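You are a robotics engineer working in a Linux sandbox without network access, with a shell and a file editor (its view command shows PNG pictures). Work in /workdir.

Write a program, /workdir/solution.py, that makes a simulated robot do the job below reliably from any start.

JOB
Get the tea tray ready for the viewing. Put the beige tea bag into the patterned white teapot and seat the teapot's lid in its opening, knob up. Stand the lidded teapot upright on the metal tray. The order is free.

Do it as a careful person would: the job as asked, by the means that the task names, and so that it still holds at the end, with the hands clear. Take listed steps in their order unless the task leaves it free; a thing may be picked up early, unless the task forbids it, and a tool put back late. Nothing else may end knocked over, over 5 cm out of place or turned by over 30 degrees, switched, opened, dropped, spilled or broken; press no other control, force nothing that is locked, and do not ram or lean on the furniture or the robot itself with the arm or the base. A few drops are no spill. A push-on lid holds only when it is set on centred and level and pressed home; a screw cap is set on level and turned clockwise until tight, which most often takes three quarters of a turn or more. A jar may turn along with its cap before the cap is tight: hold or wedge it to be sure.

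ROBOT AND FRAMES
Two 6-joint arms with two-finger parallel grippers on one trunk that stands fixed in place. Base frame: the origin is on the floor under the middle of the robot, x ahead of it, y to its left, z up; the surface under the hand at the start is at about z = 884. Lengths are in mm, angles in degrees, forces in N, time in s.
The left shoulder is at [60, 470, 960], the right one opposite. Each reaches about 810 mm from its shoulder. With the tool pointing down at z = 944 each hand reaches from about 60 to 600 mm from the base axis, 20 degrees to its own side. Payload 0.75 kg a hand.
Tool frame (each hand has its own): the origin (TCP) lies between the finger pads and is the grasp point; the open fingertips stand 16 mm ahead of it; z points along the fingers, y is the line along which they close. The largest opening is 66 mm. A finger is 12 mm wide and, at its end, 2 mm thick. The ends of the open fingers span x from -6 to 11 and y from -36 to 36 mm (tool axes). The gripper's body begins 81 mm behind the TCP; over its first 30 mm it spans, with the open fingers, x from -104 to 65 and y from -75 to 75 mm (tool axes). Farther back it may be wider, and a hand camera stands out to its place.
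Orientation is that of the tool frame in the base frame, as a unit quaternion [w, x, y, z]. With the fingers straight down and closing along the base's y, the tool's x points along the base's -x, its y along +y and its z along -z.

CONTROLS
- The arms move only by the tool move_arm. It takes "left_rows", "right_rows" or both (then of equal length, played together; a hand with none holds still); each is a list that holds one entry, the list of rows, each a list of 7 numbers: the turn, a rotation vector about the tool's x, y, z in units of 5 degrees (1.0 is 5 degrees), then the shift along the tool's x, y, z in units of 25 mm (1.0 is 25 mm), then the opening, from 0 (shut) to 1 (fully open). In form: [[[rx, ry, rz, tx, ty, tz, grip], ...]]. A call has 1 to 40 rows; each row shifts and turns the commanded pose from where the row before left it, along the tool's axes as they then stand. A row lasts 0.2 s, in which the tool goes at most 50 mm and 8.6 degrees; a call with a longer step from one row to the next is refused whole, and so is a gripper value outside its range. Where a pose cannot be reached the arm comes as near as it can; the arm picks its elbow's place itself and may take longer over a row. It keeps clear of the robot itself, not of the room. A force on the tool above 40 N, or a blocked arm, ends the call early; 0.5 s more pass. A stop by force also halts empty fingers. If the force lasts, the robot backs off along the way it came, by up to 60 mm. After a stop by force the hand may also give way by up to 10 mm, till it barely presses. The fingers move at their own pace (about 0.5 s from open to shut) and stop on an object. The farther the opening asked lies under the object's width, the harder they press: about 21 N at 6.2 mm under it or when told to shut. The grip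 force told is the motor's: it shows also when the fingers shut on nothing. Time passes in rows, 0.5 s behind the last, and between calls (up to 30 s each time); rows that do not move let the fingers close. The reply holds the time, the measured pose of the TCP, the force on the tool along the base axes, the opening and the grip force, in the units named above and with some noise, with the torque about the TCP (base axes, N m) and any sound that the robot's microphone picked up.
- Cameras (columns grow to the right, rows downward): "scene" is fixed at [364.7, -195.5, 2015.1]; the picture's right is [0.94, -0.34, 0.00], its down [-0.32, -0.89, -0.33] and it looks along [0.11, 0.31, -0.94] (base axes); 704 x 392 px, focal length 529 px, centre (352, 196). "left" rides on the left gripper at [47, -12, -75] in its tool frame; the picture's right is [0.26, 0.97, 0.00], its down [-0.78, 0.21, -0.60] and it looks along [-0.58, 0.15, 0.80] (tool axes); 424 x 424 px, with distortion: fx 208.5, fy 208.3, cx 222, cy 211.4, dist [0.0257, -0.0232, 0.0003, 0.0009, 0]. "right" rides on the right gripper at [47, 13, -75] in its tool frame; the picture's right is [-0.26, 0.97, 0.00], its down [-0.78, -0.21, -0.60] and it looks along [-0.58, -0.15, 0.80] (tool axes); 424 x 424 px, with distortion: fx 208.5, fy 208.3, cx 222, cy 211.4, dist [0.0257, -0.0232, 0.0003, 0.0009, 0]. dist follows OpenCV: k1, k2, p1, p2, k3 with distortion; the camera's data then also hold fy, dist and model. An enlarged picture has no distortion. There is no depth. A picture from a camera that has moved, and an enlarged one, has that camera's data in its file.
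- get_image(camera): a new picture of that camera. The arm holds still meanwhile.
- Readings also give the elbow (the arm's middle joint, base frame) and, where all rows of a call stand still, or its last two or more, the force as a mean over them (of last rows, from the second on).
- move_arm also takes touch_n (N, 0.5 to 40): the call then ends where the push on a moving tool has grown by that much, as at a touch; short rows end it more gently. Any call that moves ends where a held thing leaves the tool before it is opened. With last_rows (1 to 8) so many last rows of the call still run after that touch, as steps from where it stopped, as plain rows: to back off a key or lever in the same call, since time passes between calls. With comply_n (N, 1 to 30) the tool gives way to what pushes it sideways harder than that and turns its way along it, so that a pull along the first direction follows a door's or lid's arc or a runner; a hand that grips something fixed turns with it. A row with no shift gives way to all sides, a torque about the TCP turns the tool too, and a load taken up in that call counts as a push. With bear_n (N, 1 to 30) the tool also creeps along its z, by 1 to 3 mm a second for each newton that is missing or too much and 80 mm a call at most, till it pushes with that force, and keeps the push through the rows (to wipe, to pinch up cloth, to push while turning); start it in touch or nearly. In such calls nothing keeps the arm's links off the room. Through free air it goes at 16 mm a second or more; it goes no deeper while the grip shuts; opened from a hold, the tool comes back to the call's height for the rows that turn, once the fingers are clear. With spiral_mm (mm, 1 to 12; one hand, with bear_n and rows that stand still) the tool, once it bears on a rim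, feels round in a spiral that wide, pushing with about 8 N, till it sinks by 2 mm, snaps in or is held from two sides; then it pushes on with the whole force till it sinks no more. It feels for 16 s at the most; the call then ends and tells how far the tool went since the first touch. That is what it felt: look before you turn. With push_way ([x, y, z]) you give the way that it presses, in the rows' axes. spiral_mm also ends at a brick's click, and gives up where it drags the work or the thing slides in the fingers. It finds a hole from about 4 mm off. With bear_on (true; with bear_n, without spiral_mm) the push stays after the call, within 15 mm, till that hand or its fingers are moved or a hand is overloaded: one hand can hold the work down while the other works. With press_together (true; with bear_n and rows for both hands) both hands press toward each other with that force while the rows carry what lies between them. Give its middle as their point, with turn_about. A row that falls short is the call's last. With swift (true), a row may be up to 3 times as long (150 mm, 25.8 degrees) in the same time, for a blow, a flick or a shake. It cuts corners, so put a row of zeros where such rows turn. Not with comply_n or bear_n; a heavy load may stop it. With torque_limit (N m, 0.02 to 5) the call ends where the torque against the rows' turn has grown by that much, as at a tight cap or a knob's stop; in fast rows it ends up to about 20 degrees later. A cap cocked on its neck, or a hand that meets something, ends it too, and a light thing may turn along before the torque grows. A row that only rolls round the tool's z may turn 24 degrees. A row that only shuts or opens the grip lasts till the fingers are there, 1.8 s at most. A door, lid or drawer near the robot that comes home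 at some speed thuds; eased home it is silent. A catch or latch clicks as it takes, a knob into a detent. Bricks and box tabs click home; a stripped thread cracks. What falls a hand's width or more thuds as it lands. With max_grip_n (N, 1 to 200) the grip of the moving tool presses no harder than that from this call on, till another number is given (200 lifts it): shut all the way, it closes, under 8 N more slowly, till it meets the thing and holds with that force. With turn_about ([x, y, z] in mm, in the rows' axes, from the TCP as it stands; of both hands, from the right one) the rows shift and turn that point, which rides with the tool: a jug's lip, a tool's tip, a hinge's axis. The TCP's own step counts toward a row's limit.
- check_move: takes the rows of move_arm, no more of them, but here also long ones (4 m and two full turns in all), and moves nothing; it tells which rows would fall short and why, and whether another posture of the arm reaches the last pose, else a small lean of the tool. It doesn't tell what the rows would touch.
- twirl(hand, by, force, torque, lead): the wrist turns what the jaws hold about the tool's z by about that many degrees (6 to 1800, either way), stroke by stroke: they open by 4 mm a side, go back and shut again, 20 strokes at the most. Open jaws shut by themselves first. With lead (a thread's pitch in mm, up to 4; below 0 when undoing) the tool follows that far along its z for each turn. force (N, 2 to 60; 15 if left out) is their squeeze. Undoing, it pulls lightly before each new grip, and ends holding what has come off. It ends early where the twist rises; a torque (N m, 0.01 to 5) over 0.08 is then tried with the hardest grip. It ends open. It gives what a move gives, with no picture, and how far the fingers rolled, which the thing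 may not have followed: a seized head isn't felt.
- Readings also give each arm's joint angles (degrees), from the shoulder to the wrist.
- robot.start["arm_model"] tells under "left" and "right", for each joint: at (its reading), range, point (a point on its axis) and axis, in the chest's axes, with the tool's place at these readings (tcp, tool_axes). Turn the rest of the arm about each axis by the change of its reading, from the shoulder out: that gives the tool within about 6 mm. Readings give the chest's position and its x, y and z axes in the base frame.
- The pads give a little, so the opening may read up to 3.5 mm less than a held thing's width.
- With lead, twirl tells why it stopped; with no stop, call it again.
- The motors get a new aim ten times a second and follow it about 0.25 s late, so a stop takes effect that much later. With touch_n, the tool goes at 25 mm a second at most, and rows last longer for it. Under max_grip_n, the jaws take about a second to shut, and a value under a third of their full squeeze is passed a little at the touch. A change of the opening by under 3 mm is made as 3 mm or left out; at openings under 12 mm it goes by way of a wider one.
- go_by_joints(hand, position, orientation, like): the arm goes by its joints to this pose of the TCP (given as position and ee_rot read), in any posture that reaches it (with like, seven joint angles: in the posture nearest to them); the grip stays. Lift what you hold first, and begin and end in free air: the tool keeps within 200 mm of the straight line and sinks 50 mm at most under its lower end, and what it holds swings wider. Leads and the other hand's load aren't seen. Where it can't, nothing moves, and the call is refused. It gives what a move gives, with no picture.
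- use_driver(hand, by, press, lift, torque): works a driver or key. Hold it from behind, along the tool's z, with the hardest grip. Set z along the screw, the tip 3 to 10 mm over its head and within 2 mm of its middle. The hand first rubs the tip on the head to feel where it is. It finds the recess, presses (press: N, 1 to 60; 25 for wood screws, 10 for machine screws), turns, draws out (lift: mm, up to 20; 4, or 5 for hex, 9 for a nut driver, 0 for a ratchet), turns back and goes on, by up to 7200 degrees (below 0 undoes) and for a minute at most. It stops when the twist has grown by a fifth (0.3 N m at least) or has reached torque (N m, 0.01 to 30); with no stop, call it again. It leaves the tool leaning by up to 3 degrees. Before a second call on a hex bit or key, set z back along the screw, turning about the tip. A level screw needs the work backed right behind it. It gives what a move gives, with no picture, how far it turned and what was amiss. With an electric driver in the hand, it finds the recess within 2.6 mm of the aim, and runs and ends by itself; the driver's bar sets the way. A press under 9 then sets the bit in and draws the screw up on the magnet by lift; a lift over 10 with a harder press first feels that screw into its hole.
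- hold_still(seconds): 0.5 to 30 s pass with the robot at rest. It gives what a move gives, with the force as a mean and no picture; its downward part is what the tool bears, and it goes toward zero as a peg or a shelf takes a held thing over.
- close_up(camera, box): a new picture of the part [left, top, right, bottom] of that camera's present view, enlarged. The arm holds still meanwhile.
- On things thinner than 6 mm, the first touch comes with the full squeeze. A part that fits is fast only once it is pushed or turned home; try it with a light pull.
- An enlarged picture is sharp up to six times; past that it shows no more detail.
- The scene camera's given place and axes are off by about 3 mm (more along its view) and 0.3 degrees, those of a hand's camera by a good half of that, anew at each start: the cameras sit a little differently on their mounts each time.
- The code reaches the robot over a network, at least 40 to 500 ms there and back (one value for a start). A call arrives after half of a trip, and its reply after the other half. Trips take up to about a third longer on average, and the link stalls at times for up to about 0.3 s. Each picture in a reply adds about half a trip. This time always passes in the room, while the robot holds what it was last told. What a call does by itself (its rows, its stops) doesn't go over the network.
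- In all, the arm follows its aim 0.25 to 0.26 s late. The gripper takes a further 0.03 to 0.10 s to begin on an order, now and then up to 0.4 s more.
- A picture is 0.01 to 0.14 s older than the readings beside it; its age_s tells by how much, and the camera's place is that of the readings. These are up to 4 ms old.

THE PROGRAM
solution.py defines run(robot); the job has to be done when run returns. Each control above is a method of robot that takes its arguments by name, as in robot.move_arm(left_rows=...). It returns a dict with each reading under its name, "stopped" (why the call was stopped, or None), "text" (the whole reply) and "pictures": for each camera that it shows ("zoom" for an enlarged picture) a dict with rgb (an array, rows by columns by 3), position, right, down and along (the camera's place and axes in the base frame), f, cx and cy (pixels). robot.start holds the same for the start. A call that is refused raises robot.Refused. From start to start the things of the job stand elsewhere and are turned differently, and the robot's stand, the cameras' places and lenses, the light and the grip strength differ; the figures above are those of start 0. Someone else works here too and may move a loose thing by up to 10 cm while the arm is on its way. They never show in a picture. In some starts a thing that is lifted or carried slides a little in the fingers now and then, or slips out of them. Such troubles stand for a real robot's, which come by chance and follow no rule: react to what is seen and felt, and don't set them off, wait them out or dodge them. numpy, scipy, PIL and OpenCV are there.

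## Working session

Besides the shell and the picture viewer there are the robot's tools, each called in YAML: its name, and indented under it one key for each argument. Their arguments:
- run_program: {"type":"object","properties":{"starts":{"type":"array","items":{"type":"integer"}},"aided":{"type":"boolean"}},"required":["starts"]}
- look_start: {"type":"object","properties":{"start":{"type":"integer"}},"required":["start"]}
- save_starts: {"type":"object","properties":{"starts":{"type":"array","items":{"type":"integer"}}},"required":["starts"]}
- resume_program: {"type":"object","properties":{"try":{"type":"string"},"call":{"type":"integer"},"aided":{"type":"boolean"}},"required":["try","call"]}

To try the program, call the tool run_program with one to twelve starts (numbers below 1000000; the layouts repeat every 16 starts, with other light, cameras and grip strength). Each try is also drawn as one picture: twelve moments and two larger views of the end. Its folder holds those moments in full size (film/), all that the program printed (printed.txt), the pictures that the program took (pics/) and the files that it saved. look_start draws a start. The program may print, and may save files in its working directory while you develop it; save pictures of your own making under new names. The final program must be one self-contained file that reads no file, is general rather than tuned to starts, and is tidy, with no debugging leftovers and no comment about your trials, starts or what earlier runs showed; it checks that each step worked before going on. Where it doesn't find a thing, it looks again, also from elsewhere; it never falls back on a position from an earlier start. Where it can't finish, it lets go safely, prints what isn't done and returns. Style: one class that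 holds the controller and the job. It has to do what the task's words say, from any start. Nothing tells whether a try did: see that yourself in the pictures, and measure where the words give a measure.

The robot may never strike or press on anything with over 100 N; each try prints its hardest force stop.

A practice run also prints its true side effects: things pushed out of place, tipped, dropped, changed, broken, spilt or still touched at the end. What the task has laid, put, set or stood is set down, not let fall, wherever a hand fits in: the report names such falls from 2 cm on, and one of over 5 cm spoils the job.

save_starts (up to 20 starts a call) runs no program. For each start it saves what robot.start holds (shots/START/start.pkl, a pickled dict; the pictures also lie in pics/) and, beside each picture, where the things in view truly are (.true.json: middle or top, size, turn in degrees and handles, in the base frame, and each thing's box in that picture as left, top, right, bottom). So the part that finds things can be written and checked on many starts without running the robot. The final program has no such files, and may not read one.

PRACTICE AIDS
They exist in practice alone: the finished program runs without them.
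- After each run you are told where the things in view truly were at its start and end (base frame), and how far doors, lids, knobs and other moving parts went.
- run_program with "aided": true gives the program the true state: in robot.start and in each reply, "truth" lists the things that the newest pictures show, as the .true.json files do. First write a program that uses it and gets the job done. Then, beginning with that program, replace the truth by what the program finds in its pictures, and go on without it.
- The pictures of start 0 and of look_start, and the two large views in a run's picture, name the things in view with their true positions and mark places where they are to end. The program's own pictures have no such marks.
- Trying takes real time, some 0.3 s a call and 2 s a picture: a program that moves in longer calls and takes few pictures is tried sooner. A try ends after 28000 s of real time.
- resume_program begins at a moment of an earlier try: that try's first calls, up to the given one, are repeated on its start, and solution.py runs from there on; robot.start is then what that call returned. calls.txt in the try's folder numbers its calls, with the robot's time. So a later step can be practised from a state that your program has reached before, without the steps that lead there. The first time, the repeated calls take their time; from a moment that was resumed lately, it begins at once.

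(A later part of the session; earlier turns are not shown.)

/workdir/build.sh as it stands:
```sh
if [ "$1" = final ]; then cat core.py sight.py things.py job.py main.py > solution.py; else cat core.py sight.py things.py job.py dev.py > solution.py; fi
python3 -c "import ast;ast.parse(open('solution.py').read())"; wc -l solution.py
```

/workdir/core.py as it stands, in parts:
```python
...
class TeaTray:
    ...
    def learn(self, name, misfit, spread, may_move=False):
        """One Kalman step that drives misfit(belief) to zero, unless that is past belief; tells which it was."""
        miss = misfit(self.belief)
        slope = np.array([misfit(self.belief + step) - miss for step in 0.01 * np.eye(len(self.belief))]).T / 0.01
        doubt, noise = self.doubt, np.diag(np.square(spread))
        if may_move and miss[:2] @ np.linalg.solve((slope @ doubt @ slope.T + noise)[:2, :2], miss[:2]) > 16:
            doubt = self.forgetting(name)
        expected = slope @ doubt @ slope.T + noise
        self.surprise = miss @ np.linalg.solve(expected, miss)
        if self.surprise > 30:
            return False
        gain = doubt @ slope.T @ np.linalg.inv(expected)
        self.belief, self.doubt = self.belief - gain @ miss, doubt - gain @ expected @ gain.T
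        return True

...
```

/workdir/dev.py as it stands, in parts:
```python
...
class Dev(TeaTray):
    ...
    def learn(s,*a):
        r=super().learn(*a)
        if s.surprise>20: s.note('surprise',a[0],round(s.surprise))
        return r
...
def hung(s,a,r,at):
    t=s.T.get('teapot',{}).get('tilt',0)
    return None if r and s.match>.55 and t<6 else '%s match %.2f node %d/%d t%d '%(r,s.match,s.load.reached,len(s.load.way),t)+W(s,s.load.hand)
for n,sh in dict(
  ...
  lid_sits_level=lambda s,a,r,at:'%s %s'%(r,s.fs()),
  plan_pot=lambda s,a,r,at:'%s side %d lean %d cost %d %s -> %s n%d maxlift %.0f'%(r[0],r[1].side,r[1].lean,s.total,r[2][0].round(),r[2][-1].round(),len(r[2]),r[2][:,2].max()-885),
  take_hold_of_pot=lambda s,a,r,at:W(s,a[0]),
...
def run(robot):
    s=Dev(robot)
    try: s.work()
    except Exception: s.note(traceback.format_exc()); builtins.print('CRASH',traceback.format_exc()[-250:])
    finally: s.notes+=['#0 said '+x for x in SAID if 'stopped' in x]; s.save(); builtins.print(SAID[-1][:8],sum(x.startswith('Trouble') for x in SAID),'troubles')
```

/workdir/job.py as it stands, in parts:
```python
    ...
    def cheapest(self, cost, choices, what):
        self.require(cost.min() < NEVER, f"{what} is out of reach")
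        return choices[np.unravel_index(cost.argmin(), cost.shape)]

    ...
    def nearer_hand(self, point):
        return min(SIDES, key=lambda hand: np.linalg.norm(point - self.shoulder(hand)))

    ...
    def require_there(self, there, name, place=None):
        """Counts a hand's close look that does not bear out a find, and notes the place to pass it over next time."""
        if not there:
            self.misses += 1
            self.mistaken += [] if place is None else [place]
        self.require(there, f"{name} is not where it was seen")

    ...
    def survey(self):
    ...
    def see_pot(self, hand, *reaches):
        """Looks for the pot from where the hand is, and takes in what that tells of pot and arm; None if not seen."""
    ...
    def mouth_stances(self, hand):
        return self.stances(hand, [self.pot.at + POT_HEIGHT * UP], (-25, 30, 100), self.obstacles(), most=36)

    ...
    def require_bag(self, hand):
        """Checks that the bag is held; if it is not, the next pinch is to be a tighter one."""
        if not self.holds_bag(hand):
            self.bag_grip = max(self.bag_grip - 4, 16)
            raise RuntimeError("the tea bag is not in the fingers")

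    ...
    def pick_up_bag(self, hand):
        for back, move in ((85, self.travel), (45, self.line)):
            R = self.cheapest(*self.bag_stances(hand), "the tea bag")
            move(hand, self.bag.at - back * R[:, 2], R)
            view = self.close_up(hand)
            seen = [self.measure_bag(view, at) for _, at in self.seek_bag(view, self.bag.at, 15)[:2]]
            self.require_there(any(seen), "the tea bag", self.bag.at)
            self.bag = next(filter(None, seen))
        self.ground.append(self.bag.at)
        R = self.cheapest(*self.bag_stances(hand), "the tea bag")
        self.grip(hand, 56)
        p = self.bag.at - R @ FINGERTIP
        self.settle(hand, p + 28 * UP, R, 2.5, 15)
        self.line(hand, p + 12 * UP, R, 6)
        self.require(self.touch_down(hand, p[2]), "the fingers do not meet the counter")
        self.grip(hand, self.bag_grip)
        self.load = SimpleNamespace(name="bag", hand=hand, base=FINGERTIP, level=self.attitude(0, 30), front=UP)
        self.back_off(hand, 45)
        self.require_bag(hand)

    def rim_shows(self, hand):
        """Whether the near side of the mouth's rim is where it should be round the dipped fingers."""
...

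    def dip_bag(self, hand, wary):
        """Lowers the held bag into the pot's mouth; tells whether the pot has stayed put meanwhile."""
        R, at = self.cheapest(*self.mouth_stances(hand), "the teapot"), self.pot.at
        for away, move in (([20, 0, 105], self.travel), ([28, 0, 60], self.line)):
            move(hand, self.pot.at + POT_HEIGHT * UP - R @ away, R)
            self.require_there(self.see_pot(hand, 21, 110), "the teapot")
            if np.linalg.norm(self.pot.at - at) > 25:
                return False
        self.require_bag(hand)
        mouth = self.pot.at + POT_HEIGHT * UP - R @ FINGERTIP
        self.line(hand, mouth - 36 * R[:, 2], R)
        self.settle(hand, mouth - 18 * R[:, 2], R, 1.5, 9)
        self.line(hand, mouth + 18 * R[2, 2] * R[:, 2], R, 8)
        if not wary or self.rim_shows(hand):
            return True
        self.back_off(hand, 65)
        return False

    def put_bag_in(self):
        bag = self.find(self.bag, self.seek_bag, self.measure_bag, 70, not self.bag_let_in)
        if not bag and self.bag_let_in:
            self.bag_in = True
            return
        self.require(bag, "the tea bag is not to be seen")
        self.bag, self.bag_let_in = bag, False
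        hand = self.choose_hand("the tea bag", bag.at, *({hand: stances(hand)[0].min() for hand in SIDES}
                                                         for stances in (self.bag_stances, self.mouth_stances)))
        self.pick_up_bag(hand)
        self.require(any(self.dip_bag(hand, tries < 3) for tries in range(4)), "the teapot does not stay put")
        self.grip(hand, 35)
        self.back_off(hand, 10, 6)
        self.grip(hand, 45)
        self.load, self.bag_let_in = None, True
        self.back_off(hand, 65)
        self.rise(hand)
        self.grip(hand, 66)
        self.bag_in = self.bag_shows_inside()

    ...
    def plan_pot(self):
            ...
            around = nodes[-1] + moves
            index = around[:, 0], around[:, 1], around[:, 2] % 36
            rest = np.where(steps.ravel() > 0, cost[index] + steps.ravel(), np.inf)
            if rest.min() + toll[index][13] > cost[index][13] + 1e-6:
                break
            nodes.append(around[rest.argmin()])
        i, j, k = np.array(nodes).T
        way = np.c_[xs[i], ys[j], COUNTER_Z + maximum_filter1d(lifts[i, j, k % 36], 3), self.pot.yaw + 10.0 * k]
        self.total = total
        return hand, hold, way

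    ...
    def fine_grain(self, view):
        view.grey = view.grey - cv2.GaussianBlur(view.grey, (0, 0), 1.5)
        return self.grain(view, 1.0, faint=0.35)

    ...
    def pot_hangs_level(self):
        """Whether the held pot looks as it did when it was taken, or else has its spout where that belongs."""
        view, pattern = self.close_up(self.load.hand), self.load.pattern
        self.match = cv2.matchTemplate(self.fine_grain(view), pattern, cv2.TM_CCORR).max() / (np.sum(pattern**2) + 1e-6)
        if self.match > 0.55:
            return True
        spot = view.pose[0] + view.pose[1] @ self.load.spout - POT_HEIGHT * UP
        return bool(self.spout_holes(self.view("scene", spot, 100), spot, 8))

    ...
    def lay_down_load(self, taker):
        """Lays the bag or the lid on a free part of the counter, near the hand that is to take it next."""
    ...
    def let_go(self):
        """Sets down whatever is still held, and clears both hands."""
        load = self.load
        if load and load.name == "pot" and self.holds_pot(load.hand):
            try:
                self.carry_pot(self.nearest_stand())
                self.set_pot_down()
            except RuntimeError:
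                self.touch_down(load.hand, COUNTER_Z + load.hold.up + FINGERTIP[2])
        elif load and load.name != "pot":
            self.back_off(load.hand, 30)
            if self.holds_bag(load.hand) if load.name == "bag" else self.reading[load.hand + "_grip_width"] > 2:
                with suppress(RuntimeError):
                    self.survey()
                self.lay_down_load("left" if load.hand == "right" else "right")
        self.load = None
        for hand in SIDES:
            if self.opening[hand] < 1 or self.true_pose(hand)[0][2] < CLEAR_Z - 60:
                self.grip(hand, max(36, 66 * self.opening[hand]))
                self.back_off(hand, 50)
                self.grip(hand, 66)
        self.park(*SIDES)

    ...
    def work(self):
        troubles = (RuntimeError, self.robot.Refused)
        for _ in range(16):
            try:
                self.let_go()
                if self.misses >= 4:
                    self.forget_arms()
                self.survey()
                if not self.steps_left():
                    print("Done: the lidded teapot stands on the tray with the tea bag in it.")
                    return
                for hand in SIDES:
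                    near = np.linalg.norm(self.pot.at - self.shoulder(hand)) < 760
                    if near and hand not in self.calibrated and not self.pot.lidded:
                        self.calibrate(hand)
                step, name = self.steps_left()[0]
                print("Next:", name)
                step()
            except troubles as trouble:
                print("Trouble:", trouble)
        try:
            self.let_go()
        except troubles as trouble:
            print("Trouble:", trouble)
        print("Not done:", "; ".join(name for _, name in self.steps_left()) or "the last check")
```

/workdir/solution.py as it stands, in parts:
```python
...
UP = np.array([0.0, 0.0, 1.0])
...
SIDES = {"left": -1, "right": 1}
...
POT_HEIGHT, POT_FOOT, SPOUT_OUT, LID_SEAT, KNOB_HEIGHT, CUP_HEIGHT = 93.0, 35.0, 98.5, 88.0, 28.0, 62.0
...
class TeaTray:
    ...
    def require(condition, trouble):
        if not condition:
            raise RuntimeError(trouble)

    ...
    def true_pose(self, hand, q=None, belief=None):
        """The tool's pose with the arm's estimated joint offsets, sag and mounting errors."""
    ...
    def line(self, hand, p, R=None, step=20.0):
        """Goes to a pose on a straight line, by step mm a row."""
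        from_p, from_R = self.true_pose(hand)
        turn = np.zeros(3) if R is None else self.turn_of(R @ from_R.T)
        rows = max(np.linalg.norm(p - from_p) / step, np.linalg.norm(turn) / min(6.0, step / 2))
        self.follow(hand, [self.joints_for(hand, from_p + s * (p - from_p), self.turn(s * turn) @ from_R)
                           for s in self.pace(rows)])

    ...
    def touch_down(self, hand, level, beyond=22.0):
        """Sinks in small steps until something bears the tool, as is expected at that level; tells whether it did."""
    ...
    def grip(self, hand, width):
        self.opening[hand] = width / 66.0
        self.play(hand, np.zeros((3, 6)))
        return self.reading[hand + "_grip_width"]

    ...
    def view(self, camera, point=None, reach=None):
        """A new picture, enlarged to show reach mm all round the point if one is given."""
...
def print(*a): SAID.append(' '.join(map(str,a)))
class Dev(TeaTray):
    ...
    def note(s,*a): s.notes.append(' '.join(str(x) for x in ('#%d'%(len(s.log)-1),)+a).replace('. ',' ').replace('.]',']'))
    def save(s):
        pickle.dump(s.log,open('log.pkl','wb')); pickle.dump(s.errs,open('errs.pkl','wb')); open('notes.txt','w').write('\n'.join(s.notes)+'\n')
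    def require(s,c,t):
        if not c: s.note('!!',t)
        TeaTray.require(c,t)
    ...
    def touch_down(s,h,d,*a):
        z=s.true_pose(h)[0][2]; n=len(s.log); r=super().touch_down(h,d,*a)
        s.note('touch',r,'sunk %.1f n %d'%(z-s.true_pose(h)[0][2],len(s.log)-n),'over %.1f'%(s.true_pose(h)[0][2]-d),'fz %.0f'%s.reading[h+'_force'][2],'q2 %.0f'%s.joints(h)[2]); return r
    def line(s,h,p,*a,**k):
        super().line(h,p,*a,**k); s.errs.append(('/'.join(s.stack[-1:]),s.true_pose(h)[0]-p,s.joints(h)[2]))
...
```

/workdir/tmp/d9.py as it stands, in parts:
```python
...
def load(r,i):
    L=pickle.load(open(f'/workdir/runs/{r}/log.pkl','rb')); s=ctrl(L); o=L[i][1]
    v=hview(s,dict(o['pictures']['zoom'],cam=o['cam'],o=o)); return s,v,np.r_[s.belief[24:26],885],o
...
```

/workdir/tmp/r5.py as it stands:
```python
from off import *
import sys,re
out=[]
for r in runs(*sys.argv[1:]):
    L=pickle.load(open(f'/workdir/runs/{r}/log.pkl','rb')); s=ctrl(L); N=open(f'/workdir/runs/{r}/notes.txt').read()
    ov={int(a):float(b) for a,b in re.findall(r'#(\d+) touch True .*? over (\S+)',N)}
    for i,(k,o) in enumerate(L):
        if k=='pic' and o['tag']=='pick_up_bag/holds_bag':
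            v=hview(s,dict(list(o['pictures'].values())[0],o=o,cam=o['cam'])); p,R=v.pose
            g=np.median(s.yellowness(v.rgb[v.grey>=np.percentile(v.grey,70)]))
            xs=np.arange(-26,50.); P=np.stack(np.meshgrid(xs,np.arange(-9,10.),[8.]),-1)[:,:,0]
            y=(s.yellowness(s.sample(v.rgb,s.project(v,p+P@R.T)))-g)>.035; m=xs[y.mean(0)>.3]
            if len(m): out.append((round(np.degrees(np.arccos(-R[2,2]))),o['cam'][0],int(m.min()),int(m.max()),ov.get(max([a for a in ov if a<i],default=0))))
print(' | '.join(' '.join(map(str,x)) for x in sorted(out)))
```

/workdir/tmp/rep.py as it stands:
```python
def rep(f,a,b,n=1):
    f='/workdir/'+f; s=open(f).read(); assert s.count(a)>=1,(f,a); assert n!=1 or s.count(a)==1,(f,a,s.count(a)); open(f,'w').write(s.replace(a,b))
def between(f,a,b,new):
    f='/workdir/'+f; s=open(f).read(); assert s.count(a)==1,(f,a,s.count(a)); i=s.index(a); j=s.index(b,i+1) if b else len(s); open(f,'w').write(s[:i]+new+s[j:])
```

```bash
cd /workdir/tmp && python3 - <<'E'
from rep import *
between('job.py','''        self.line(hand, p + 12 * UP, R, 6)
        self.require(self.touch_down(hand, p[2])''','''        self.grip(hand, self.bag_grip)''','''        # If the counter is met higher than believed, the bag lies that much nearer along the camera's ray.
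        for _ in range(2):
            self.line(hand, p + 14 * UP, R, 6)
            self.require(self.touch_down(hand, p[2]), "the fingers do not meet the counter")
            higher, ray = self.true_pose(hand)[0][2] - p[2] - 2, view.eye - self.bag.at
            if abs(higher) < 5:
                break
            p = p + higher * ray / ray[2]
''')
between('job.py','    def dip_bag(','''        self.require_bag(hand)
        mouth =''','''    def dip_bag(self, hand, tries):
        """Lowers the held bag into the pot's mouth; tells whether the pot was found and has stayed put meanwhile."""
        R, at = self.cheapest(*self.mouth_stances(hand), "the teapot"), self.pot.at
        aside = 50 * SIDES[hand] * (tries % 2)
        for away, move in (([20, aside, 105], self.travel), ([28, aside, 60], self.line)):
            move(hand, self.pot.at + POT_HEIGHT * UP - R @ away, R)
            if not self.see_pot(hand, 21, 110):
                self.survey()
                return False
            if np.linalg.norm(self.pot.at - at) > 25:
                return False
''')
rep('job.py','if not wary or self.rim_shows(hand):','if tries >= 3 or self.rim_shows(hand):')
rep('job.py','self.require(any(self.dip_bag(hand, tries < 3) for tries in range(4)), "the teapot does not stay put")','self.require_there(any(self.dip_bag(hand, tries) for tries in range(5)), "the teapot")')
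rep('job.py','self.lay_down_load("left" if load.hand == "right" else "right")','self.lay_down_load(self.nearer_hand(self.pot.at))')
E
cd .. && cat > exp.py <<'E'

class Pinch(Dev):
    first=True
    def put_lid_on(s): raise KeyboardInterrupt
    def dip_bag(s,h,w):
        if s.first:
            s.first=False; s.lay_down_load('right' if s.pot.at[1]>100 else 'left'); s.load=None; raise RuntimeError('forced')
        return super().dip_bag(h,w+1)
    def bag_shows_inside(s):
        if super().bag_shows_inside(): raise KeyboardInterrupt
        return False
def run(robot):
    s=Pinch(robot)
    try: s.work()
    except KeyboardInterrupt: pass
    except Exception: s.note(traceback.format_exc()); builtins.print('CRASH',traceback.format_exc()[-250:])
    finally: s.save()
E
sh build.sh && cat exp.py >> solution.py
```

```text
1565 solution.py
```

run_program:
  starts: [155,163,165,167,169]
  aided: true

```text
start 155: the program ran to its end; ended at 167 s after 146 calls; force stops 0; side effects: none; picture: runs/038_start155/film.png
truly, at the start (base frame, mm): tea bag middle [350.0, -20.0, 890.0]; teapot middle [335.0, 306.0, 932.0], turned -73.0 degrees; teapot lid middle [311.0, 542.0, 901.0], turned -29.0 degrees; tea tray top [627.0, 267.0, 889.0], turned -75.0 degrees; teacup middle [516.0, 376.0, 920.0], turned -75.0 degrees; teacup middle [556.0, 205.0, 920.0], turned -75.0 degrees
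truly, at the end (base frame, mm): tea bag middle [347.0, 300.0, 897.0]; teapot middle [335.0, 306.0, 932.0], turned -73.0 degrees; teapot lid middle [311.0, 542.0, 901.0], turned -29.0 degrees; tea tray top [627.0, 267.0, 889.0], turned -75.0 degrees
truly, parts that move: tap lever turns from 0 (shut) to 50 (open) degrees: 0 at the start, 0 to 0 on the way, 0 at the end

start 163: the program ran to its end; ended at 172 s after 139 calls; force stops 0; side effects: none; picture: runs/038_start163/film.png
truly, at the start (base frame, mm): tea bag middle [400.0, -120.0, 890.0]; teapot middle [397.0, 12.0, 932.0], turned -175.0 degrees; teapot lid middle [311.0, 235.0, 901.0], turned 136.0 degrees; tea tray top [666.0, 75.0, 889.0], turned -94.0 degrees; teacup middle [578.0, 40.0, 920.0], turned -94.0 degrees; teacup middle [596.0, 214.0, 920.0], turned -94.0 degrees
truly, at the end (base frame, mm): tea bag middle [404.0, 21.0, 897.0]; teapot middle [397.0, 12.0, 932.0], turned -175.0 degrees; teapot lid middle [311.0, 235.0, 901.0], turned 136.0 degrees; tea tray top [666.0, 75.0, 889.0], turned -94.0 degrees; teacup middle [578.0, 40.0, 920.0], turned -94.0 degrees; teacup middle [596.0, 214.0, 920.0], turned -94.0 degrees; tea tray middle [666.0, 75.0, 893.0], turned -94.0 degrees
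truly, parts that move: dishwasher door turns from 0 (shut) to 88 (open) degrees: -0 at the start, -0 to -0 on the way, -0 at the end; top island drawer slides from 0 (shut) to 424 (open) mm: 0 at the start, 0 to 0 on the way, 0 at the end

start 165: the program ran to its end; ended at 172 s after 128 calls; force stops 0; side effects: none; picture: runs/038_start165/film.png
truly, at the start (base frame, mm): tea bag middle [400.0, -120.0, 890.0]; teapot middle [368.0, 64.0, 932.0], turned 50.0 degrees; teapot lid middle [453.0, 276.0, 901.0], turned 111.0 degrees; tea tray top [659.0, 178.0, 889.0], turned 98.0 degrees
truly, at the end (base frame, mm): tea bag middle [355.0, 80.0, 899.0]; teapot middle [368.0, 64.0, 932.0], turned 50.0 degrees; teapot lid middle [453.0, 276.0, 901.0], turned 111.0 degrees; tea tray top [659.0, 178.0, 889.0], turned 98.0 degrees
truly, parts that move: top island drawer slides from 0 (shut) to 424 (open) mm: 0 at the start, 0 to 0 on the way, 0 at the end; dishwasher door turns from 0 (shut) to 88 (open) degrees: -0 at the start, -0 to -0 on the way, -0 at the end

start 167: the program ran to its end; ended at 168 s after 127 calls; force stops 0; side effects: none; picture: runs/038_start167/film.png
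truly, at the start (base frame, mm): tea bag middle [400.0, -220.0, 890.0]; teapot middle [318.0, -43.0, 932.0], turned 77.0 degrees; teapot lid middle [356.0, 352.0, 901.0], turned -24.0 degrees; tea tray top [664.0, -76.0, 889.0], turned -71.0 degrees; teacup middle [544.0, 23.0, 920.0], turned -71.0 degrees; teacup middle [598.0, -144.0, 920.0], turned -71.0 degrees
truly, at the end (base frame, mm): tea bag middle [318.0, -39.0, 897.0]; teapot middle [318.0, -43.0, 932.0], turned 77.0 degrees; teapot lid middle [356.0, 352.0, 901.0], turned -24.0 degrees; tea tray top [664.0, -76.0, 889.0], turned -71.0 degrees
truly, parts that move: top island drawer slides from 0 (shut) to 424 (open) mm: 0 at the start, 0 to 0 on the way, 0 at the end; dishwasher door turns from 0 (shut) to 88 (open) degrees: -0 at the start, -0 to -0 on the way, -0 at the end

start 169: the program ran to its end; ended at 217 s after 143 calls; force stops 0; side effects: none; picture: runs/038_start169/film.png
truly, at the start (base frame, mm): tea bag middle [400.0, -70.0, 890.0]; teapot middle [328.0, 227.0, 932.0], turned -178.0 degrees; teapot lid middle [311.0, 465.0, 901.0], turned -163.0 degrees; tea tray top [626.0, 199.0, 889.0], turned -96.0 degrees; teacup middle [561.0, 340.0, 920.0], turned -96.0 degrees; teacup middle [537.0, 167.0, 920.0], turned -97.0 degrees
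truly, at the end (base frame, mm): tea bag middle [315.0, 239.0, 897.0]; teapot middle [328.0, 227.0, 932.0], turned -178.0 degrees; teapot lid middle [311.0, 465.0, 901.0], turned -163.0 degrees; tea tray top [626.0, 199.0, 889.0], turned -96.0 degrees
truly, parts that move: top island drawer slides from 0 (shut) to 424 (open) mm: 0 at the start, 0 to 0 on the way, 0 at the end; dishwasher program dial turns from 0 (shut) to 240 (open) degrees: 0 at the start, 0 to 0 on the way, 0 at the end; dishwasher door turns from 0 (shut) to 88 (open) degrees: -0 at the start, -0 to -0 on the way, -0 at the end
```

```bash
cd /workdir && for d in runs/038*; do echo $d; grep "touch\|!!\|heard\|rim_shows\|holds_bag\|pick_up_bag" $d/notes.txt | cut -c1-60 | sed 's/ True sunk//' | tr '\n' '|'; grep see_pot $d/notes.txt | tail -2 | cut -c1-60 | tr '\n' '|'; echo; done; cd tmp; python3 r5.py 038
```

```text
runs/038_start155
#46 touch 9.2 n 15 over 7.8 fz 18 q2 62|#56 touch 5.9 n 9 over 2.2 fz 13 q2 62|#59 pick_up_bag left w28.6 f0 q2 61 lean 15|#79 touch 13.3 n 17 over 11.6 fz 14 q2 67|#114 touch 7.0 n 14 over 11.9 fz 15 q2 53|#125 touch 8.8 n 10 over 1.7 fz 0 q2 59|#128 pick_up_bag left w28.6 f0 q2 63 lean 26|#132 see_pot l True 0.98/1.00 t2 d[ 0.3  1.1 -0.9]|#134 see_pot l True 0.97/0.94 t2 d[-0.5 -0.6 -0.6]|
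runs/038_start163
#61 touch 16.5 n 14 over -0.7 fz 14 q2 87|#65 pick_up_bag right w28.7 f0 q2 85 lean 13|#83 touch 18.6 n 15 over 3.7 fz 5 q2 110|#112 touch 13.6 n 12 over 0.2 fz 7 q2 90|#116 pick_up_bag right w28.6 f0 q2 88 lean 13|#122 see_pot r True 0.85/0.86 t1 d[-0.2 -0.2  0.3]|#139 see_pot l True 0.99/0.93 t0 d[ 0.1 -0   0.4]|
runs/038_start165
#55 touch 13.7 n 11 over -1.6 fz 3 q2 76|#58 pick_up_bag right w29.4 f2 q2 71 lean 0|#73 touch 15.6 n 12 over 3.5 fz 9 q2 104|#107 touch 12.7 n 12 over 3.2 fz 6 q2 102|#110 pick_up_bag right w28.8 f0 q2 103 lean 28|#114 see_pot r True 0.98/0.91 t0 d[ 0.6 -0.2  0.4]|#116 see_pot r True 0.81/0.81 t1 d[-0.5 -0.5 -0.6]|
runs/038_start167
#54 touch 12.4 n 11 over 0.5 fz 17 q2 97|#57 pick_up_bag right w27.3 f0 q2 93 lean 1|#71 touch 13.7 n 11 over 3.6 fz 5 q2 98|#104 touch 14.1 n 12 over 0.5 fz 9 q2 67|#107 pick_up_bag right w30.0 f0 q2 63 lean 3|#110 see_pot r True 0.98/0.97 t1 d[0  0.6 1 ]|#112 see_pot r True 0.88/0.87 t2 d[ 0.2 -0  -0.3]|
runs/038_start169
#62 touch 16.7 n 15 over -0.1 fz 9 q2 58|#66 pick_up_bag left w28.5 f0 q2 62 lean 29|#85 touch 18.5 n 16 over 0.8 fz 10 q2 61|#122 touch 14.9 n 14 over 0.5 fz 7 q2 57|#125 pick_up_bag left w28.5 f0 q2 61 lean 28|#129 see_pot l True 0.98/1.00 t2 d[-0.4  0.2  0.1]|#131 see_pot l True 0.89/0.75 t2 d[ 0.3 -0.5 -0 ]|
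0 r -23 24 -1.6 | 1 r -22 25 0.5 | 3 r -20 22 0.5 | 13 r -24 10 -0.7 | 13 r -21 16 0.2 | 15 l -22 9 2.2 | 26 l -15 6 1.7 | 28 l -15 5 -0.1 | 28 l -13 6 0.5 | 28 r -12 19 3.2
```

```bash
cd /workdir/tmp && python3 - <<'E'
from rep import *
rep('core.py','''        self.surprise = miss @ np.linalg.solve(expected, miss)
        if self.surprise > 30:
''','''        if miss @ np.linalg.solve(expected, miss) > 30:
''')
rep('job.py','''        self.match = cv2.matchTemplate(self.fine_grain(view), pattern, cv2.TM_CCORR).max() / (np.sum(pattern**2) + 1e-6)
        if self.match > 0.55:
''','''        if cv2.matchTemplate(self.fine_grain(view), pattern, cv2.TM_CCORR).max() > 0.55 * np.sum(pattern**2) + 1e-3:
''')
rep('job.py','''        self.total = total
''','')
rep('dev.py','''        if s.surprise>20: s.note('surprise',a[0],round(s.surprise))''','''        if not r: s.note('surprise',a[0])''')
rep('dev.py',"""if r and s.match>.55 and t<6 else '%s match %.2f node %d/%d t%d '%(r,s.match,""","""if r and t<6 else '%s node %d/%d t%d '%(r,""")
rep('dev.py',"""lean %d cost %d %s -> %s n%d maxlift %.0f'%(r[0],r[1].side,r[1].lean,s.total,""","""lean %d %s -> %s n%d maxlift %.0f'%(r[0],r[1].side,r[1].lean,""")
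rep('job.py','''            self.bag_in = True
            return
''','''            self.bag_in = True
            print("Not sure: the tea bag was let into the teapot, but shows neither there nor anywhere else.")
            return
''')
rep('job.py','troubles = (RuntimeError, self.robot.Refused)','troubles = (RuntimeError, ValueError, IndexError, cv2.error, self.robot.Refused)')
rep('job.py','''print("Done: the lidded teapot stands on the tray with the tea bag in it.")''','''print("Done: the lidded teapot stands on the tray.")''')
rep('dev.py',"""if 'stopped' in x]""","""if x[:4] in ('Trou','Not ')]""")
E
cd .. && sh build.sh final && awk 'length>120 {print FILENAME":"FNR": "length}' core.py sight.py things.py job.py | wc -l; python3 -m pyflakes solution.py 2>&1 | head; python3 - <<'E'
import re,ast
s=open('/workdir/solution.py').read()
names=set(re.findall(r'def (\w+)',s))|set(re.findall(r'\b[A-Z][A-Z_]{2,}\b',s))
print([n for n in names if len(re.findall(r'\b'+n+r'\b',s))<2])
E
awk 'length>120 {print FILENAME":"FNR": "$0}' core.py sight.py things.py job.py
```

```text
1485 solution.py
16
python3.13: No module named pyflakes
['__init__', 'TM_CCORR', 'MORPH_OPEN', 'INTER_LINEAR']
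core.py:241:         """How far each joint's command has to lead it against gravity, and how much farther either way against friction."""
core.py:277:         """Follows a path, past false alarms: friction in a stretched arm reads as force, and the soft bag as no hold."""
sight.py:38:         """A map that is 0 on and beside the black fingers, which unlike shadows reach into a hand's picture from its edge."""
sight.py:39:         dark = np.pad((view.grey < 0.25 * np.percentile(view.grey, 90)) & (view.camera in SIDES), 1, constant_values=True)
sight.py:138:         offset = steps[best] + 0.5 * np.clip(0.5 * (before - after) / np.minimum(before - 2 * peak + after, -1e-6), -1, 1)
things.py:69:         """Whether a dark crescent of the mouth shows beside the lid; one that outlasts reseating is more likely a shadow."""
things.py:76:         found = [(score - 0.2 * (not self.on_bare_counter(at)), at) for score, at in self.seek(view, LID, near, reach, 3.0)
things.py:95:             return SimpleNamespace(at=np.r_[fit.at[:2], self.floor_under(fit.at)], underside=None if fit is upright else fit)
job.py:150:         body, spout = (np.abs(self.project(view, at + POT_HEIGHT * UP - out * self.way(yaw)) - half) for out in (0, SPOUT_OUT))
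job.py:211:         hand = direct if np.min(taking[direct] + placing[direct]) < 900 else min(SIDES, key=lambda hand: np.min(taking[hand]))
job.py:404:         fit = max((self.fit(view, LID, knob - KNOB_HEIGHT * lean[:, 2], lean, 0.2, 0.1, (10, 5, 2, 2)) for lean in leans),
job.py:468:         self.require(self.pot_shows_under_lid(hand) or self.touch_down(hand, seat[2], 8), "the teapot is not under the lid")
job.py:529:             low, high = (self.strain(hand, *self.hold_pose(hold, at + lift * UP, yaw)) for lift in (LOW_LIFT, HIGH_LIFT))
job.py:610:         self.require(self.holds_pot(hand) and (width < 10.5 or not hold.braced), "the handle is not deep in the fingers")
job.py:615:         way = gaussian_filter1d(np.pad(np.repeat(way, 2, axis=0), [(2, 3), (0, 0)], "edge"), 1.6, axis=0, mode="nearest")
job.py:619:             shoulder[:] = np.minimum(shoulder, np.maximum(np.minimum.accumulate(shoulder[::-1])[::-1], SHOULDER_LIFTS_TO))
```

```bash
cd /workdir && ls && cat build.sh && wc -l core.py sight.py things.py job.py dev.py main.py solution.py
```

```text
build.sh
core.py
dev.py
exp.py
exp1.py
exp2.py
exp3.py
job.py
main.py
old
pics
runs
shots
sight.py
solution.py
start0
things.py
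tmp
if [ "$1" = final ]; then cat core.py sight.py things.py job.py main.py > solution.py; else cat core.py sight.py things.py job.py dev.py > solution.py; fi
python3 -c "import ast;ast.parse(open('solution.py').read())"; wc -l solution.py
   341 core.py
   211 sight.py
   185 things.py
   744 job.py
    82 dev.py
     4 main.py
  1485 solution.py
  3052 total
```

```bash
cd /workdir && cat core.py
```

```text
import math
from contextlib import suppress
from types import SimpleNamespace

import cv2
import numpy as np
from scipy.ndimage import gaussian_filter1d, grey_erosion, maximum_filter1d
from scipy.optimize import least_squares
from scipy.spatial.transform import Rotation

# Lengths are in mm and angles in degrees; heights of things count from the surface they stand on.
COUNTER_Z = 885.0
CLEAR_Z = COUNTER_Z + 200
UP = np.array([0.0, 0.0, 1.0])
WORK_MIDDLE = np.array([480.0, 110.0, COUNTER_Z])
NEVER = 1e6

SIDES = {"left": -1, "right": 1}
UPPER_ARM, FOREARM, HAND, ELBOW_CRANK = 305.94, 300.0, 200.0, 11.31
JOINT_LOW = np.array([-170, -98, 26, -165, 12, -168])
JOINT_HIGH = np.array([170, 66, 165, 165, 122, 168])
JOINT_SLACK = np.array([0.14, 0.74, 0.48, 0.1, 0.26, 0.12])
# An arm's errors: six joint offsets, two tilts of the tool, three shifts of the shoulder and the sag.
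ARM_ERROR_SPREAD = np.array([2, 1.5, 1.5, 4, 2, 3.5, 0.5, 0.5, 6, 6, 3, 0.5])
FINGERTIP, PAD = np.array([3.5, 0.0, 15.5]), np.array([3.5, 0.0, 9.0])
HAND_BODY = np.array([[x, side * y, z] for side in (-1, 1) for x, y, z in
                      ((65, 0, -75), (65, 18, -75), (65, 35, -75), (48, 55, -78), (30, 75, -81), (10, 75, -81),
                       (-10, 75, -81), (-30, 75, -81), (-48, 50, -81), (-65, 25, -81), (-85, 25, -81), (-104, 25, -81),
                       (-104, 0, -81), (65, 35, -115), (35, 35, -160), (35, 35, -200))])
HAND_VIEW = [60, 10, 384, 334]

# Turned shapes, as rings of (radius, height, bead); smooth rings show only on the skyline.
POT_HEIGHT, POT_FOOT, SPOUT_OUT, LID_SEAT, KNOB_HEIGHT, CUP_HEIGHT = 93.0, 35.0, 98.5, 88.0, 28.0, 62.0
BELLY = [(radius - 3, 6.0 + 8 * i, 3.0) for i, radius in
         enumerate((42.3, 46.7, 50.6, 54.3, 55.6, 56.2, 55.9, 54.5, 52.2, 49.9, 42.5))]
POT_BODY = SimpleNamespace(smooth=BELLY, sharp=[], signed=False)
OPEN_POT = SimpleNamespace(smooth=[], sharp=[(33.05, POT_HEIGHT, -2.0)], signed=True)
LID = SimpleNamespace(smooth=[(24, 13, 1), (12, 17.5, 1)], sharp=[(34.1, 8.1, 0.2), (4.25, 29.6, 3)], signed=False)
UNDERSIDE = SimpleNamespace(smooth=[], sharp=[(29.6, 0, 0), (27.1, 0, 0), (34.1, -7, 0.2)], signed=False)
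LIDDED_POT = SimpleNamespace(smooth=BELLY + [(r, z + LID_SEAT, bead) for r, z, bead in LID.smooth],
                             sharp=[(r, z + LID_SEAT, bead) for r, z, bead in LID.sharp], signed=False)
# An overturned lid balances on its knob or, mostly, tips onto its edge.
UNDERSIDE_HEIGHT, UNDERSIDE_TILT = 30.0, 42.0
CUP = SimpleNamespace(smooth=[], sharp=[(41.5, 60.5, -1.5), (41.5, 60.5, 1.5)], signed=False)
TRAY_SIZE, TRAY_FLAT = np.array([174.0, 114.0]), np.array([165.0, 105.0])
TRAY_CORNER, TRAY_FLOOR, TRAY_RIM = 35.0, 4.0, 16.0

# Ways to hold the pot: side (0 handle, 180 spout), the fingertips' place from its axis and foot, lean, roll and cost.
# Only fingers that are braced on the belly can lift it; the pinches slide it round on the counter.
HOLDS = [SimpleNamespace(side=side, out=out, up=up, lean=lean, roll=roll, cost=cost, braced=out < 70)
         for side, out, up, lean, roll, cost in ((0, 63, 41, 40, 0, 0), (0, 63, 41, 56, 0, 400), (0, 88, 52, 0, 0, 500),
                                                 (0, 88, 52, 0, 180, 500), (180, 81, 60, 35, 0, 1000))]
BRACING_PUSH = 8.0
# The tea bag is held lightly, so that its paper only bows.
BAG_GRIP = 29.0
# With the pot in the hand, a shoulder that leans farther than this can sink but hardly lift again.
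SHOULDER_LIFTS_TO = 38.0
LOW_LIFT, HIGH_LIFT = 46.0, 98.0
# The standing pot as upright columns: place along the handle's way, radius, top.
POT_COLUMNS = ((0, 56, 82), (0, 38, 97), (75, 22, 78), (-68, 16, 60), (-92, 13, 98))
# The pot and the hand on its handle as columns: place along and across the handle's way, radius, underside.
HELD_COLUMNS = np.array([[0, 0, 47, 0], [0, 0, 56, 16], [-72, 0, 15, 25], [-92, 0, 11, 55], [62, 0, 8, 11],
                         [88, 0, 11, 28], [76, 16, 11, 32], [76, -16, 11, 32], [102, 16, 16, 50], [102, -16, 16, 50],
                         [165, 0, 35, 41]])


class TeaTray:
    def __init__(self, robot):
        self.robot = robot
        self.reading = dict(robot.start)
        self.opening = {hand: 1.0 for hand in SIDES}
        self.aim = {hand: self.joints(hand) for hand in SIDES}
        self.mount = {}
        for hand in SIDES:
            p, R = self.read_pose(hand)
            view = self.as_view(robot.start["pictures"][hand], hand)
            self.mount[hand] = SimpleNamespace(eye=R.T @ (view.eye - p), axes=R.T @ view.axes, shift=np.zeros(3))
        n = len(ARM_ERROR_SPREAD)
        self.slot = {"left": slice(0, n), "right": slice(n, 2 * n), "pot": slice(-4, -2), "lid": slice(-2, None)}
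        self.forget_arms()
        self.tray = self.pot = self.lid = self.bag = self.load = None
        self.ground, self.mistaken, self.seatings, self.bag_grip = [], [], 0, BAG_GRIP
        self.bag_let_in = self.bag_in = self.lid_seated = False

    @staticmethod
    def require(condition, trouble):
        if not condition:
            raise RuntimeError(trouble)

    # ---- geometry

    @staticmethod
    def about(degrees, i, j):
        """Rotations that turn axis i toward axis j, for one angle or an array of them."""
        angle = np.radians(degrees)
        R = np.zeros(np.shape(angle) + (3, 3))
        R[..., i, i] = R[..., j, j] = np.cos(angle)
        R[..., j, i], R[..., i, j], R[..., 3 - i - j, 3 - i - j] = np.sin(angle), -np.sin(angle), 1
        return R

    def about_z(self, degrees):
        return self.about(degrees, 0, 1)

    def about_y(self, degrees):
        return self.about(degrees, 2, 0)

    @staticmethod
    def turn(vector):
        return cv2.Rodrigues(np.radians(np.array(vector, float)))[0]

    @staticmethod
    def turn_of(R):
        return Rotation.from_matrix(R).as_rotvec(degrees=True)

    @staticmethod
    def heading(vector):
        return np.degrees(np.arctan2(vector[..., 1], vector[..., 0]))

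    @staticmethod
    def unit(vectors):
        return vectors / (np.linalg.norm(vectors, axis=-1, keepdims=True) + 1e-12)

    def way(self, degrees):
        return self.about_z(degrees)[..., 0]

    def attitude(self, heading, lean=0.0, roll=0.0):
        """Fingers down, then leant toward the heading, then rolled about their own axis."""
        return self.about_z(heading) @ self.about_y(180 - lean) @ self.about_z(roll)

    @staticmethod
    def shoulder(hand):
        return np.array([60.0, -470.0 * SIDES[hand], 960.0])

    def forward(self, hand, q):
        side = SIDES[hand]
        base = self.about_z(side * q[0])
        forearm = base @ self.about_y(q[1] + q[2])
        R = forearm @ self.about_z(side * q[3]) @ self.about_y(q[4]) @ self.about_z(side * q[5])
        elbow = UPPER_ARM * (base @ self.about_y(q[1] + ELBOW_CRANK))[:, 2]
        return self.shoulder(hand) + elbow + FOREARM * forearm[:, 2] + HAND * R[:, 2], R

    def inverse(self, hand, p, R):
        side = SIDES[hand]
        wrist = p - HAND * R[..., 2] - self.shoulder(hand)
        span = np.clip(np.linalg.norm(wrist, axis=-1), 20.0, UPPER_ARM + FOREARM - 0.01)
        pitch = np.arctan2(np.linalg.norm(wrist[..., :2], axis=-1), wrist[..., 2])
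        upper = np.degrees(pitch - np.arccos((UPPER_ARM**2 + span**2 - FOREARM**2) / (2 * UPPER_ARM * span)))
        lower = np.degrees(pitch + np.arccos((FOREARM**2 + span**2 - UPPER_ARM**2) / (2 * FOREARM * span)))
        yaw = self.heading(wrist)
        M = (self.about_z(yaw) @ self.about_y(lower)).swapaxes(-1, -2) @ R
        return np.stack([side * yaw, upper - ELBOW_CRANK, lower - upper + ELBOW_CRANK, side * self.heading(M[..., 2]),
                         np.degrees(np.arccos(np.clip(M[..., 2, 2], -1, 1))),
                         side * self.heading(M[..., 2, :] * [-1, 1, 0])], axis=-1)

    # ---- where the hands truly are

    def read_pose(self, hand):
        quaternion = np.roll(self.reading[hand + "_ee_rot"], -1)
        return np.array(self.reading[hand + "_position"], float), Rotation.from_quat(quaternion).as_matrix()

    def joints(self, hand):
        return self.inverse(hand, *self.read_pose(hand))

    def true_pose(self, hand, q=None, belief=None):
        """The tool's pose with the arm's estimated joint offsets, sag and mounting errors."""
        q = self.joints(hand) if q is None else q
        error = (self.belief if belief is None else belief)[self.slot[hand]]
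        bent = q + error[:6]
        bent[1] += error[11] * (math.sin(math.radians(q[1] + ELBOW_CRANK)) + 0.4 * math.sin(math.radians(q[1] + q[2])))
        p, R = self.forward(hand, bent)
        return p + error[8:11], R @ self.turn([error[6], error[7], 0])

    def joints_for(self, hand, p, R):
        """The joint readings at which the tool truly has this pose."""
        read_p, read_R = p, R
        for _ in range(4):
            q = self.inverse(hand, read_p, read_R)
            true_p, true_R = self.true_pose(hand, q)
            at_p, at_R = self.forward(hand, q)
            read_p, read_R = at_p + p - true_p, R @ true_R.T @ at_R
        return self.inverse(hand, read_p, read_R)

    @staticmethod
    def leeway(q):
        return np.min(np.minimum(q - JOINT_LOW, JOINT_HIGH - q), axis=-1)

    def forget_arms(self):
        self.belief = np.zeros(2 * len(ARM_ERROR_SPREAD) + 4)
        self.doubt = np.diag(np.r_[ARM_ERROR_SPREAD, ARM_ERROR_SPREAD, [1000.0] * 4] ** 2)
        self.calibrated, self.misses = set(), 0

    def forgetting(self, name):
        """The doubt as it would be with nothing known of a thing's place."""
        slot, doubt = self.slot[name], self.doubt.copy()
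        doubt[slot, :] = doubt[:, slot] = 0
        doubt[slot, slot] = np.eye(2) * 1000.0**2
        return doubt

    def learn(self, name, misfit, spread, may_move=False):
        """One Kalman step that drives misfit(belief) to zero, unless that is past belief; tells which it was."""
        miss = misfit(self.belief)
        slope = np.array([misfit(self.belief + step) - miss for step in 0.01 * np.eye(len(self.belief))]).T / 0.01
        doubt, noise = self.doubt, np.diag(np.square(spread))
        if may_move and miss[:2] @ np.linalg.solve((slope @ doubt @ slope.T + noise)[:2, :2], miss[:2]) > 16:
            doubt = self.forgetting(name)
        expected = slope @ doubt @ slope.T + noise
        if miss @ np.linalg.solve(expected, miss) > 30:
            return False
        gain = doubt @ slope.T @ np.linalg.inv(expected)
        self.belief, self.doubt = self.belief - gain @ miss, doubt - gain @ expected @ gain.T
        return True

    def learn_from_scene(self, name, point, spread):
        self.doubt = self.forgetting(name)
        self.learn(name, lambda belief: point[:2] - belief[self.slot[name]], [spread, spread])

    def learn_from_hand(self, view, name, fit, floor, spread):
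        """Takes in a hand's sight of a thing that stands level on this floor; gives its place, or None if absurd."""
        p, R = view.pose
        top, normal, height = R.T @ (fit.top - p), R.T @ fit.lean[:, 2], np.linalg.norm(fit.top - fit.at)
        far = max(np.linalg.norm(top - self.mount[view.camera].eye) / 180, 1) ** 2

        def misfit(belief):
            p, R = self.true_pose(view.camera, view.joints, belief)
            return np.r_[p + R @ top - np.r_[belief[self.slot[name]], floor + height], np.degrees((R @ normal)[:2])]

        if not self.learn(name, misfit, far * np.array(spread), view.camera in self.calibrated):
            return None
        self.place_view(view)
        return view.pose[0] + view.pose[1] @ top - height * UP

    # ---- motion

    def call(self, control, **arguments):
        reply = getattr(self.robot, control)(**arguments)
        self.reading.update(reply)
        return reply

    @staticmethod
    def give(q):
        """How far each joint's command has to lead it against gravity, and how much farther either way against friction."""
        upper, lower = np.sin(np.radians([q[1] + ELBOW_CRANK, q[1] + q[2]]))
        shoulder = np.eye(6)[1]
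        return (0.8 - 1.05 * upper - 1.2 * lower) * shoulder, JOINT_SLACK + 0.62 * abs(upper) * shoulder

    def play(self, hand, rows):
        rows = [[*(float(v) for v in row), self.opening[hand]] for row in rows]
        for i in range(0, len(rows), 40):
            stopped = self.call("move_arm", **{hand + "_rows": [rows[i:i + 40]]})["stopped"]
            if stopped:
                self.aim[hand] = self.joints(hand)
                return stopped
        return None

    def lead(self, hand, path):
        """Runs through joint readings, leading each joint by what gravity and friction take up; tells any stop."""
        last, aim, rows = self.joints(hand), self.aim[hand], []
        slack = aim - last - self.give(last)[0]
        p, R = self.forward(hand, aim)
        for q in path:
            sag, most = self.give(q)
            slack, last = np.clip(slack + 12 * (q - last), -most, most), q
            aim = q + sag + slack
            next_p, next_R = self.forward(hand, aim)
            turn = self.turn_of(R.T @ next_R)
            parts = math.ceil(max(np.linalg.norm(turn) / 8.4, np.linalg.norm(next_p - p) / 48, 1e-6))
            for _ in range(parts):
                rows.append(np.r_[turn / 5, R.T @ (next_p - p) / 25] / parts)
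                R = R @ self.turn(turn / parts)
            p = next_p
        stopped = self.play(hand, rows)
        if not stopped:
            self.aim[hand] = aim
        return stopped

    def follow(self, hand, path):
        """Follows a path, past false alarms: friction in a stretched arm reads as force, and the soft bag as no hold."""
        for _ in range(5):
            stopped = self.lead(hand, path)
            q = self.joints(hand)
            if not stopped:
                sag, most = self.give(q)
                self.aim[hand] = np.clip(self.aim[hand], q + sag - most, q + sag + most)
                return
            if not (q[2] < 65 if "force" in stopped else "held" in stopped and self.load and self.load.name == "bag"):
                break
            path = path[np.abs(np.array(path) - q).max(axis=1).argmin():]
        raise RuntimeError(f"the {hand} arm was stopped: {stopped}")

    @staticmethod
    def pace(rows):
        """Fractions of a way, eased at both ends."""
        s = np.linspace(0, 1, math.ceil(1.3 * rows + 1e-6) + 1)[1:]
        return s - 0.3 * np.sin(2 * np.pi * s) / (2 * np.pi)

    def swing(self, hand, p, R):
        """Goes to a pose by the joints, without dipping on the way; for free air only."""
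        start, end = self.joints(hand), self.joints_for(hand, p, R)
        floor = min(self.forward(hand, q)[0][2] for q in (start, end)) - 10
        path = []
        for s in self.pace(max(np.max(np.abs(end - start) / [5, 5, 6, 7, 7, 7.5]), 1)):
            q = start + s * (end - start)
            while self.forward(hand, q)[0][2] < floor:
                q[1] -= 0.5
            path.append(q)
        self.follow(hand, path)

    def line(self, hand, p, R=None, step=20.0):
        """Goes to a pose on a straight line, by step mm a row."""
        from_p, from_R = self.true_pose(hand)
        turn = np.zeros(3) if R is None else self.turn_of(R @ from_R.T)
        rows = max(np.linalg.norm(p - from_p) / step, np.linalg.norm(turn) / min(6.0, step / 2))
        self.follow(hand, [self.joints_for(hand, from_p + s * (p - from_p), self.turn(s * turn) @ from_R)
                           for s in self.pace(rows)])

    def settle(self, hand, p, R, within, step):
        """Goes to a pose and takes out what friction and sag leave over."""
        for _ in range(6):
            self.line(hand, p, R, step)
            if np.linalg.norm(self.true_pose(hand)[0] - p) < within:
                return

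    def touch_down(self, hand, level, beyond=22.0):
        """Sinks in small steps until something bears the tool, as is expected at that level; tells whether it did."""
        p, R = self.true_pose(hand)
        lags, z = [], p[2]
        while z > level - beyond:
            p = p - 2 * UP
            if self.lead(hand, [self.joints_for(hand, p, R)]):
                return True
            z = self.true_pose(hand)[0][2]
            lags.append(z - p[2])
            if lags[-1] > 18 or (z < level + 6 and lags[-1] - min(lags[-7:]) > 8):
                self.lead(hand, [self.joints_for(hand, p + 4 * UP, R)])
                return True
        return False

    def grip(self, hand, width):
        self.opening[hand] = width / 66.0
        self.play(hand, np.zeros((3, 6)))
        return self.reading[hand + "_grip_width"]
```

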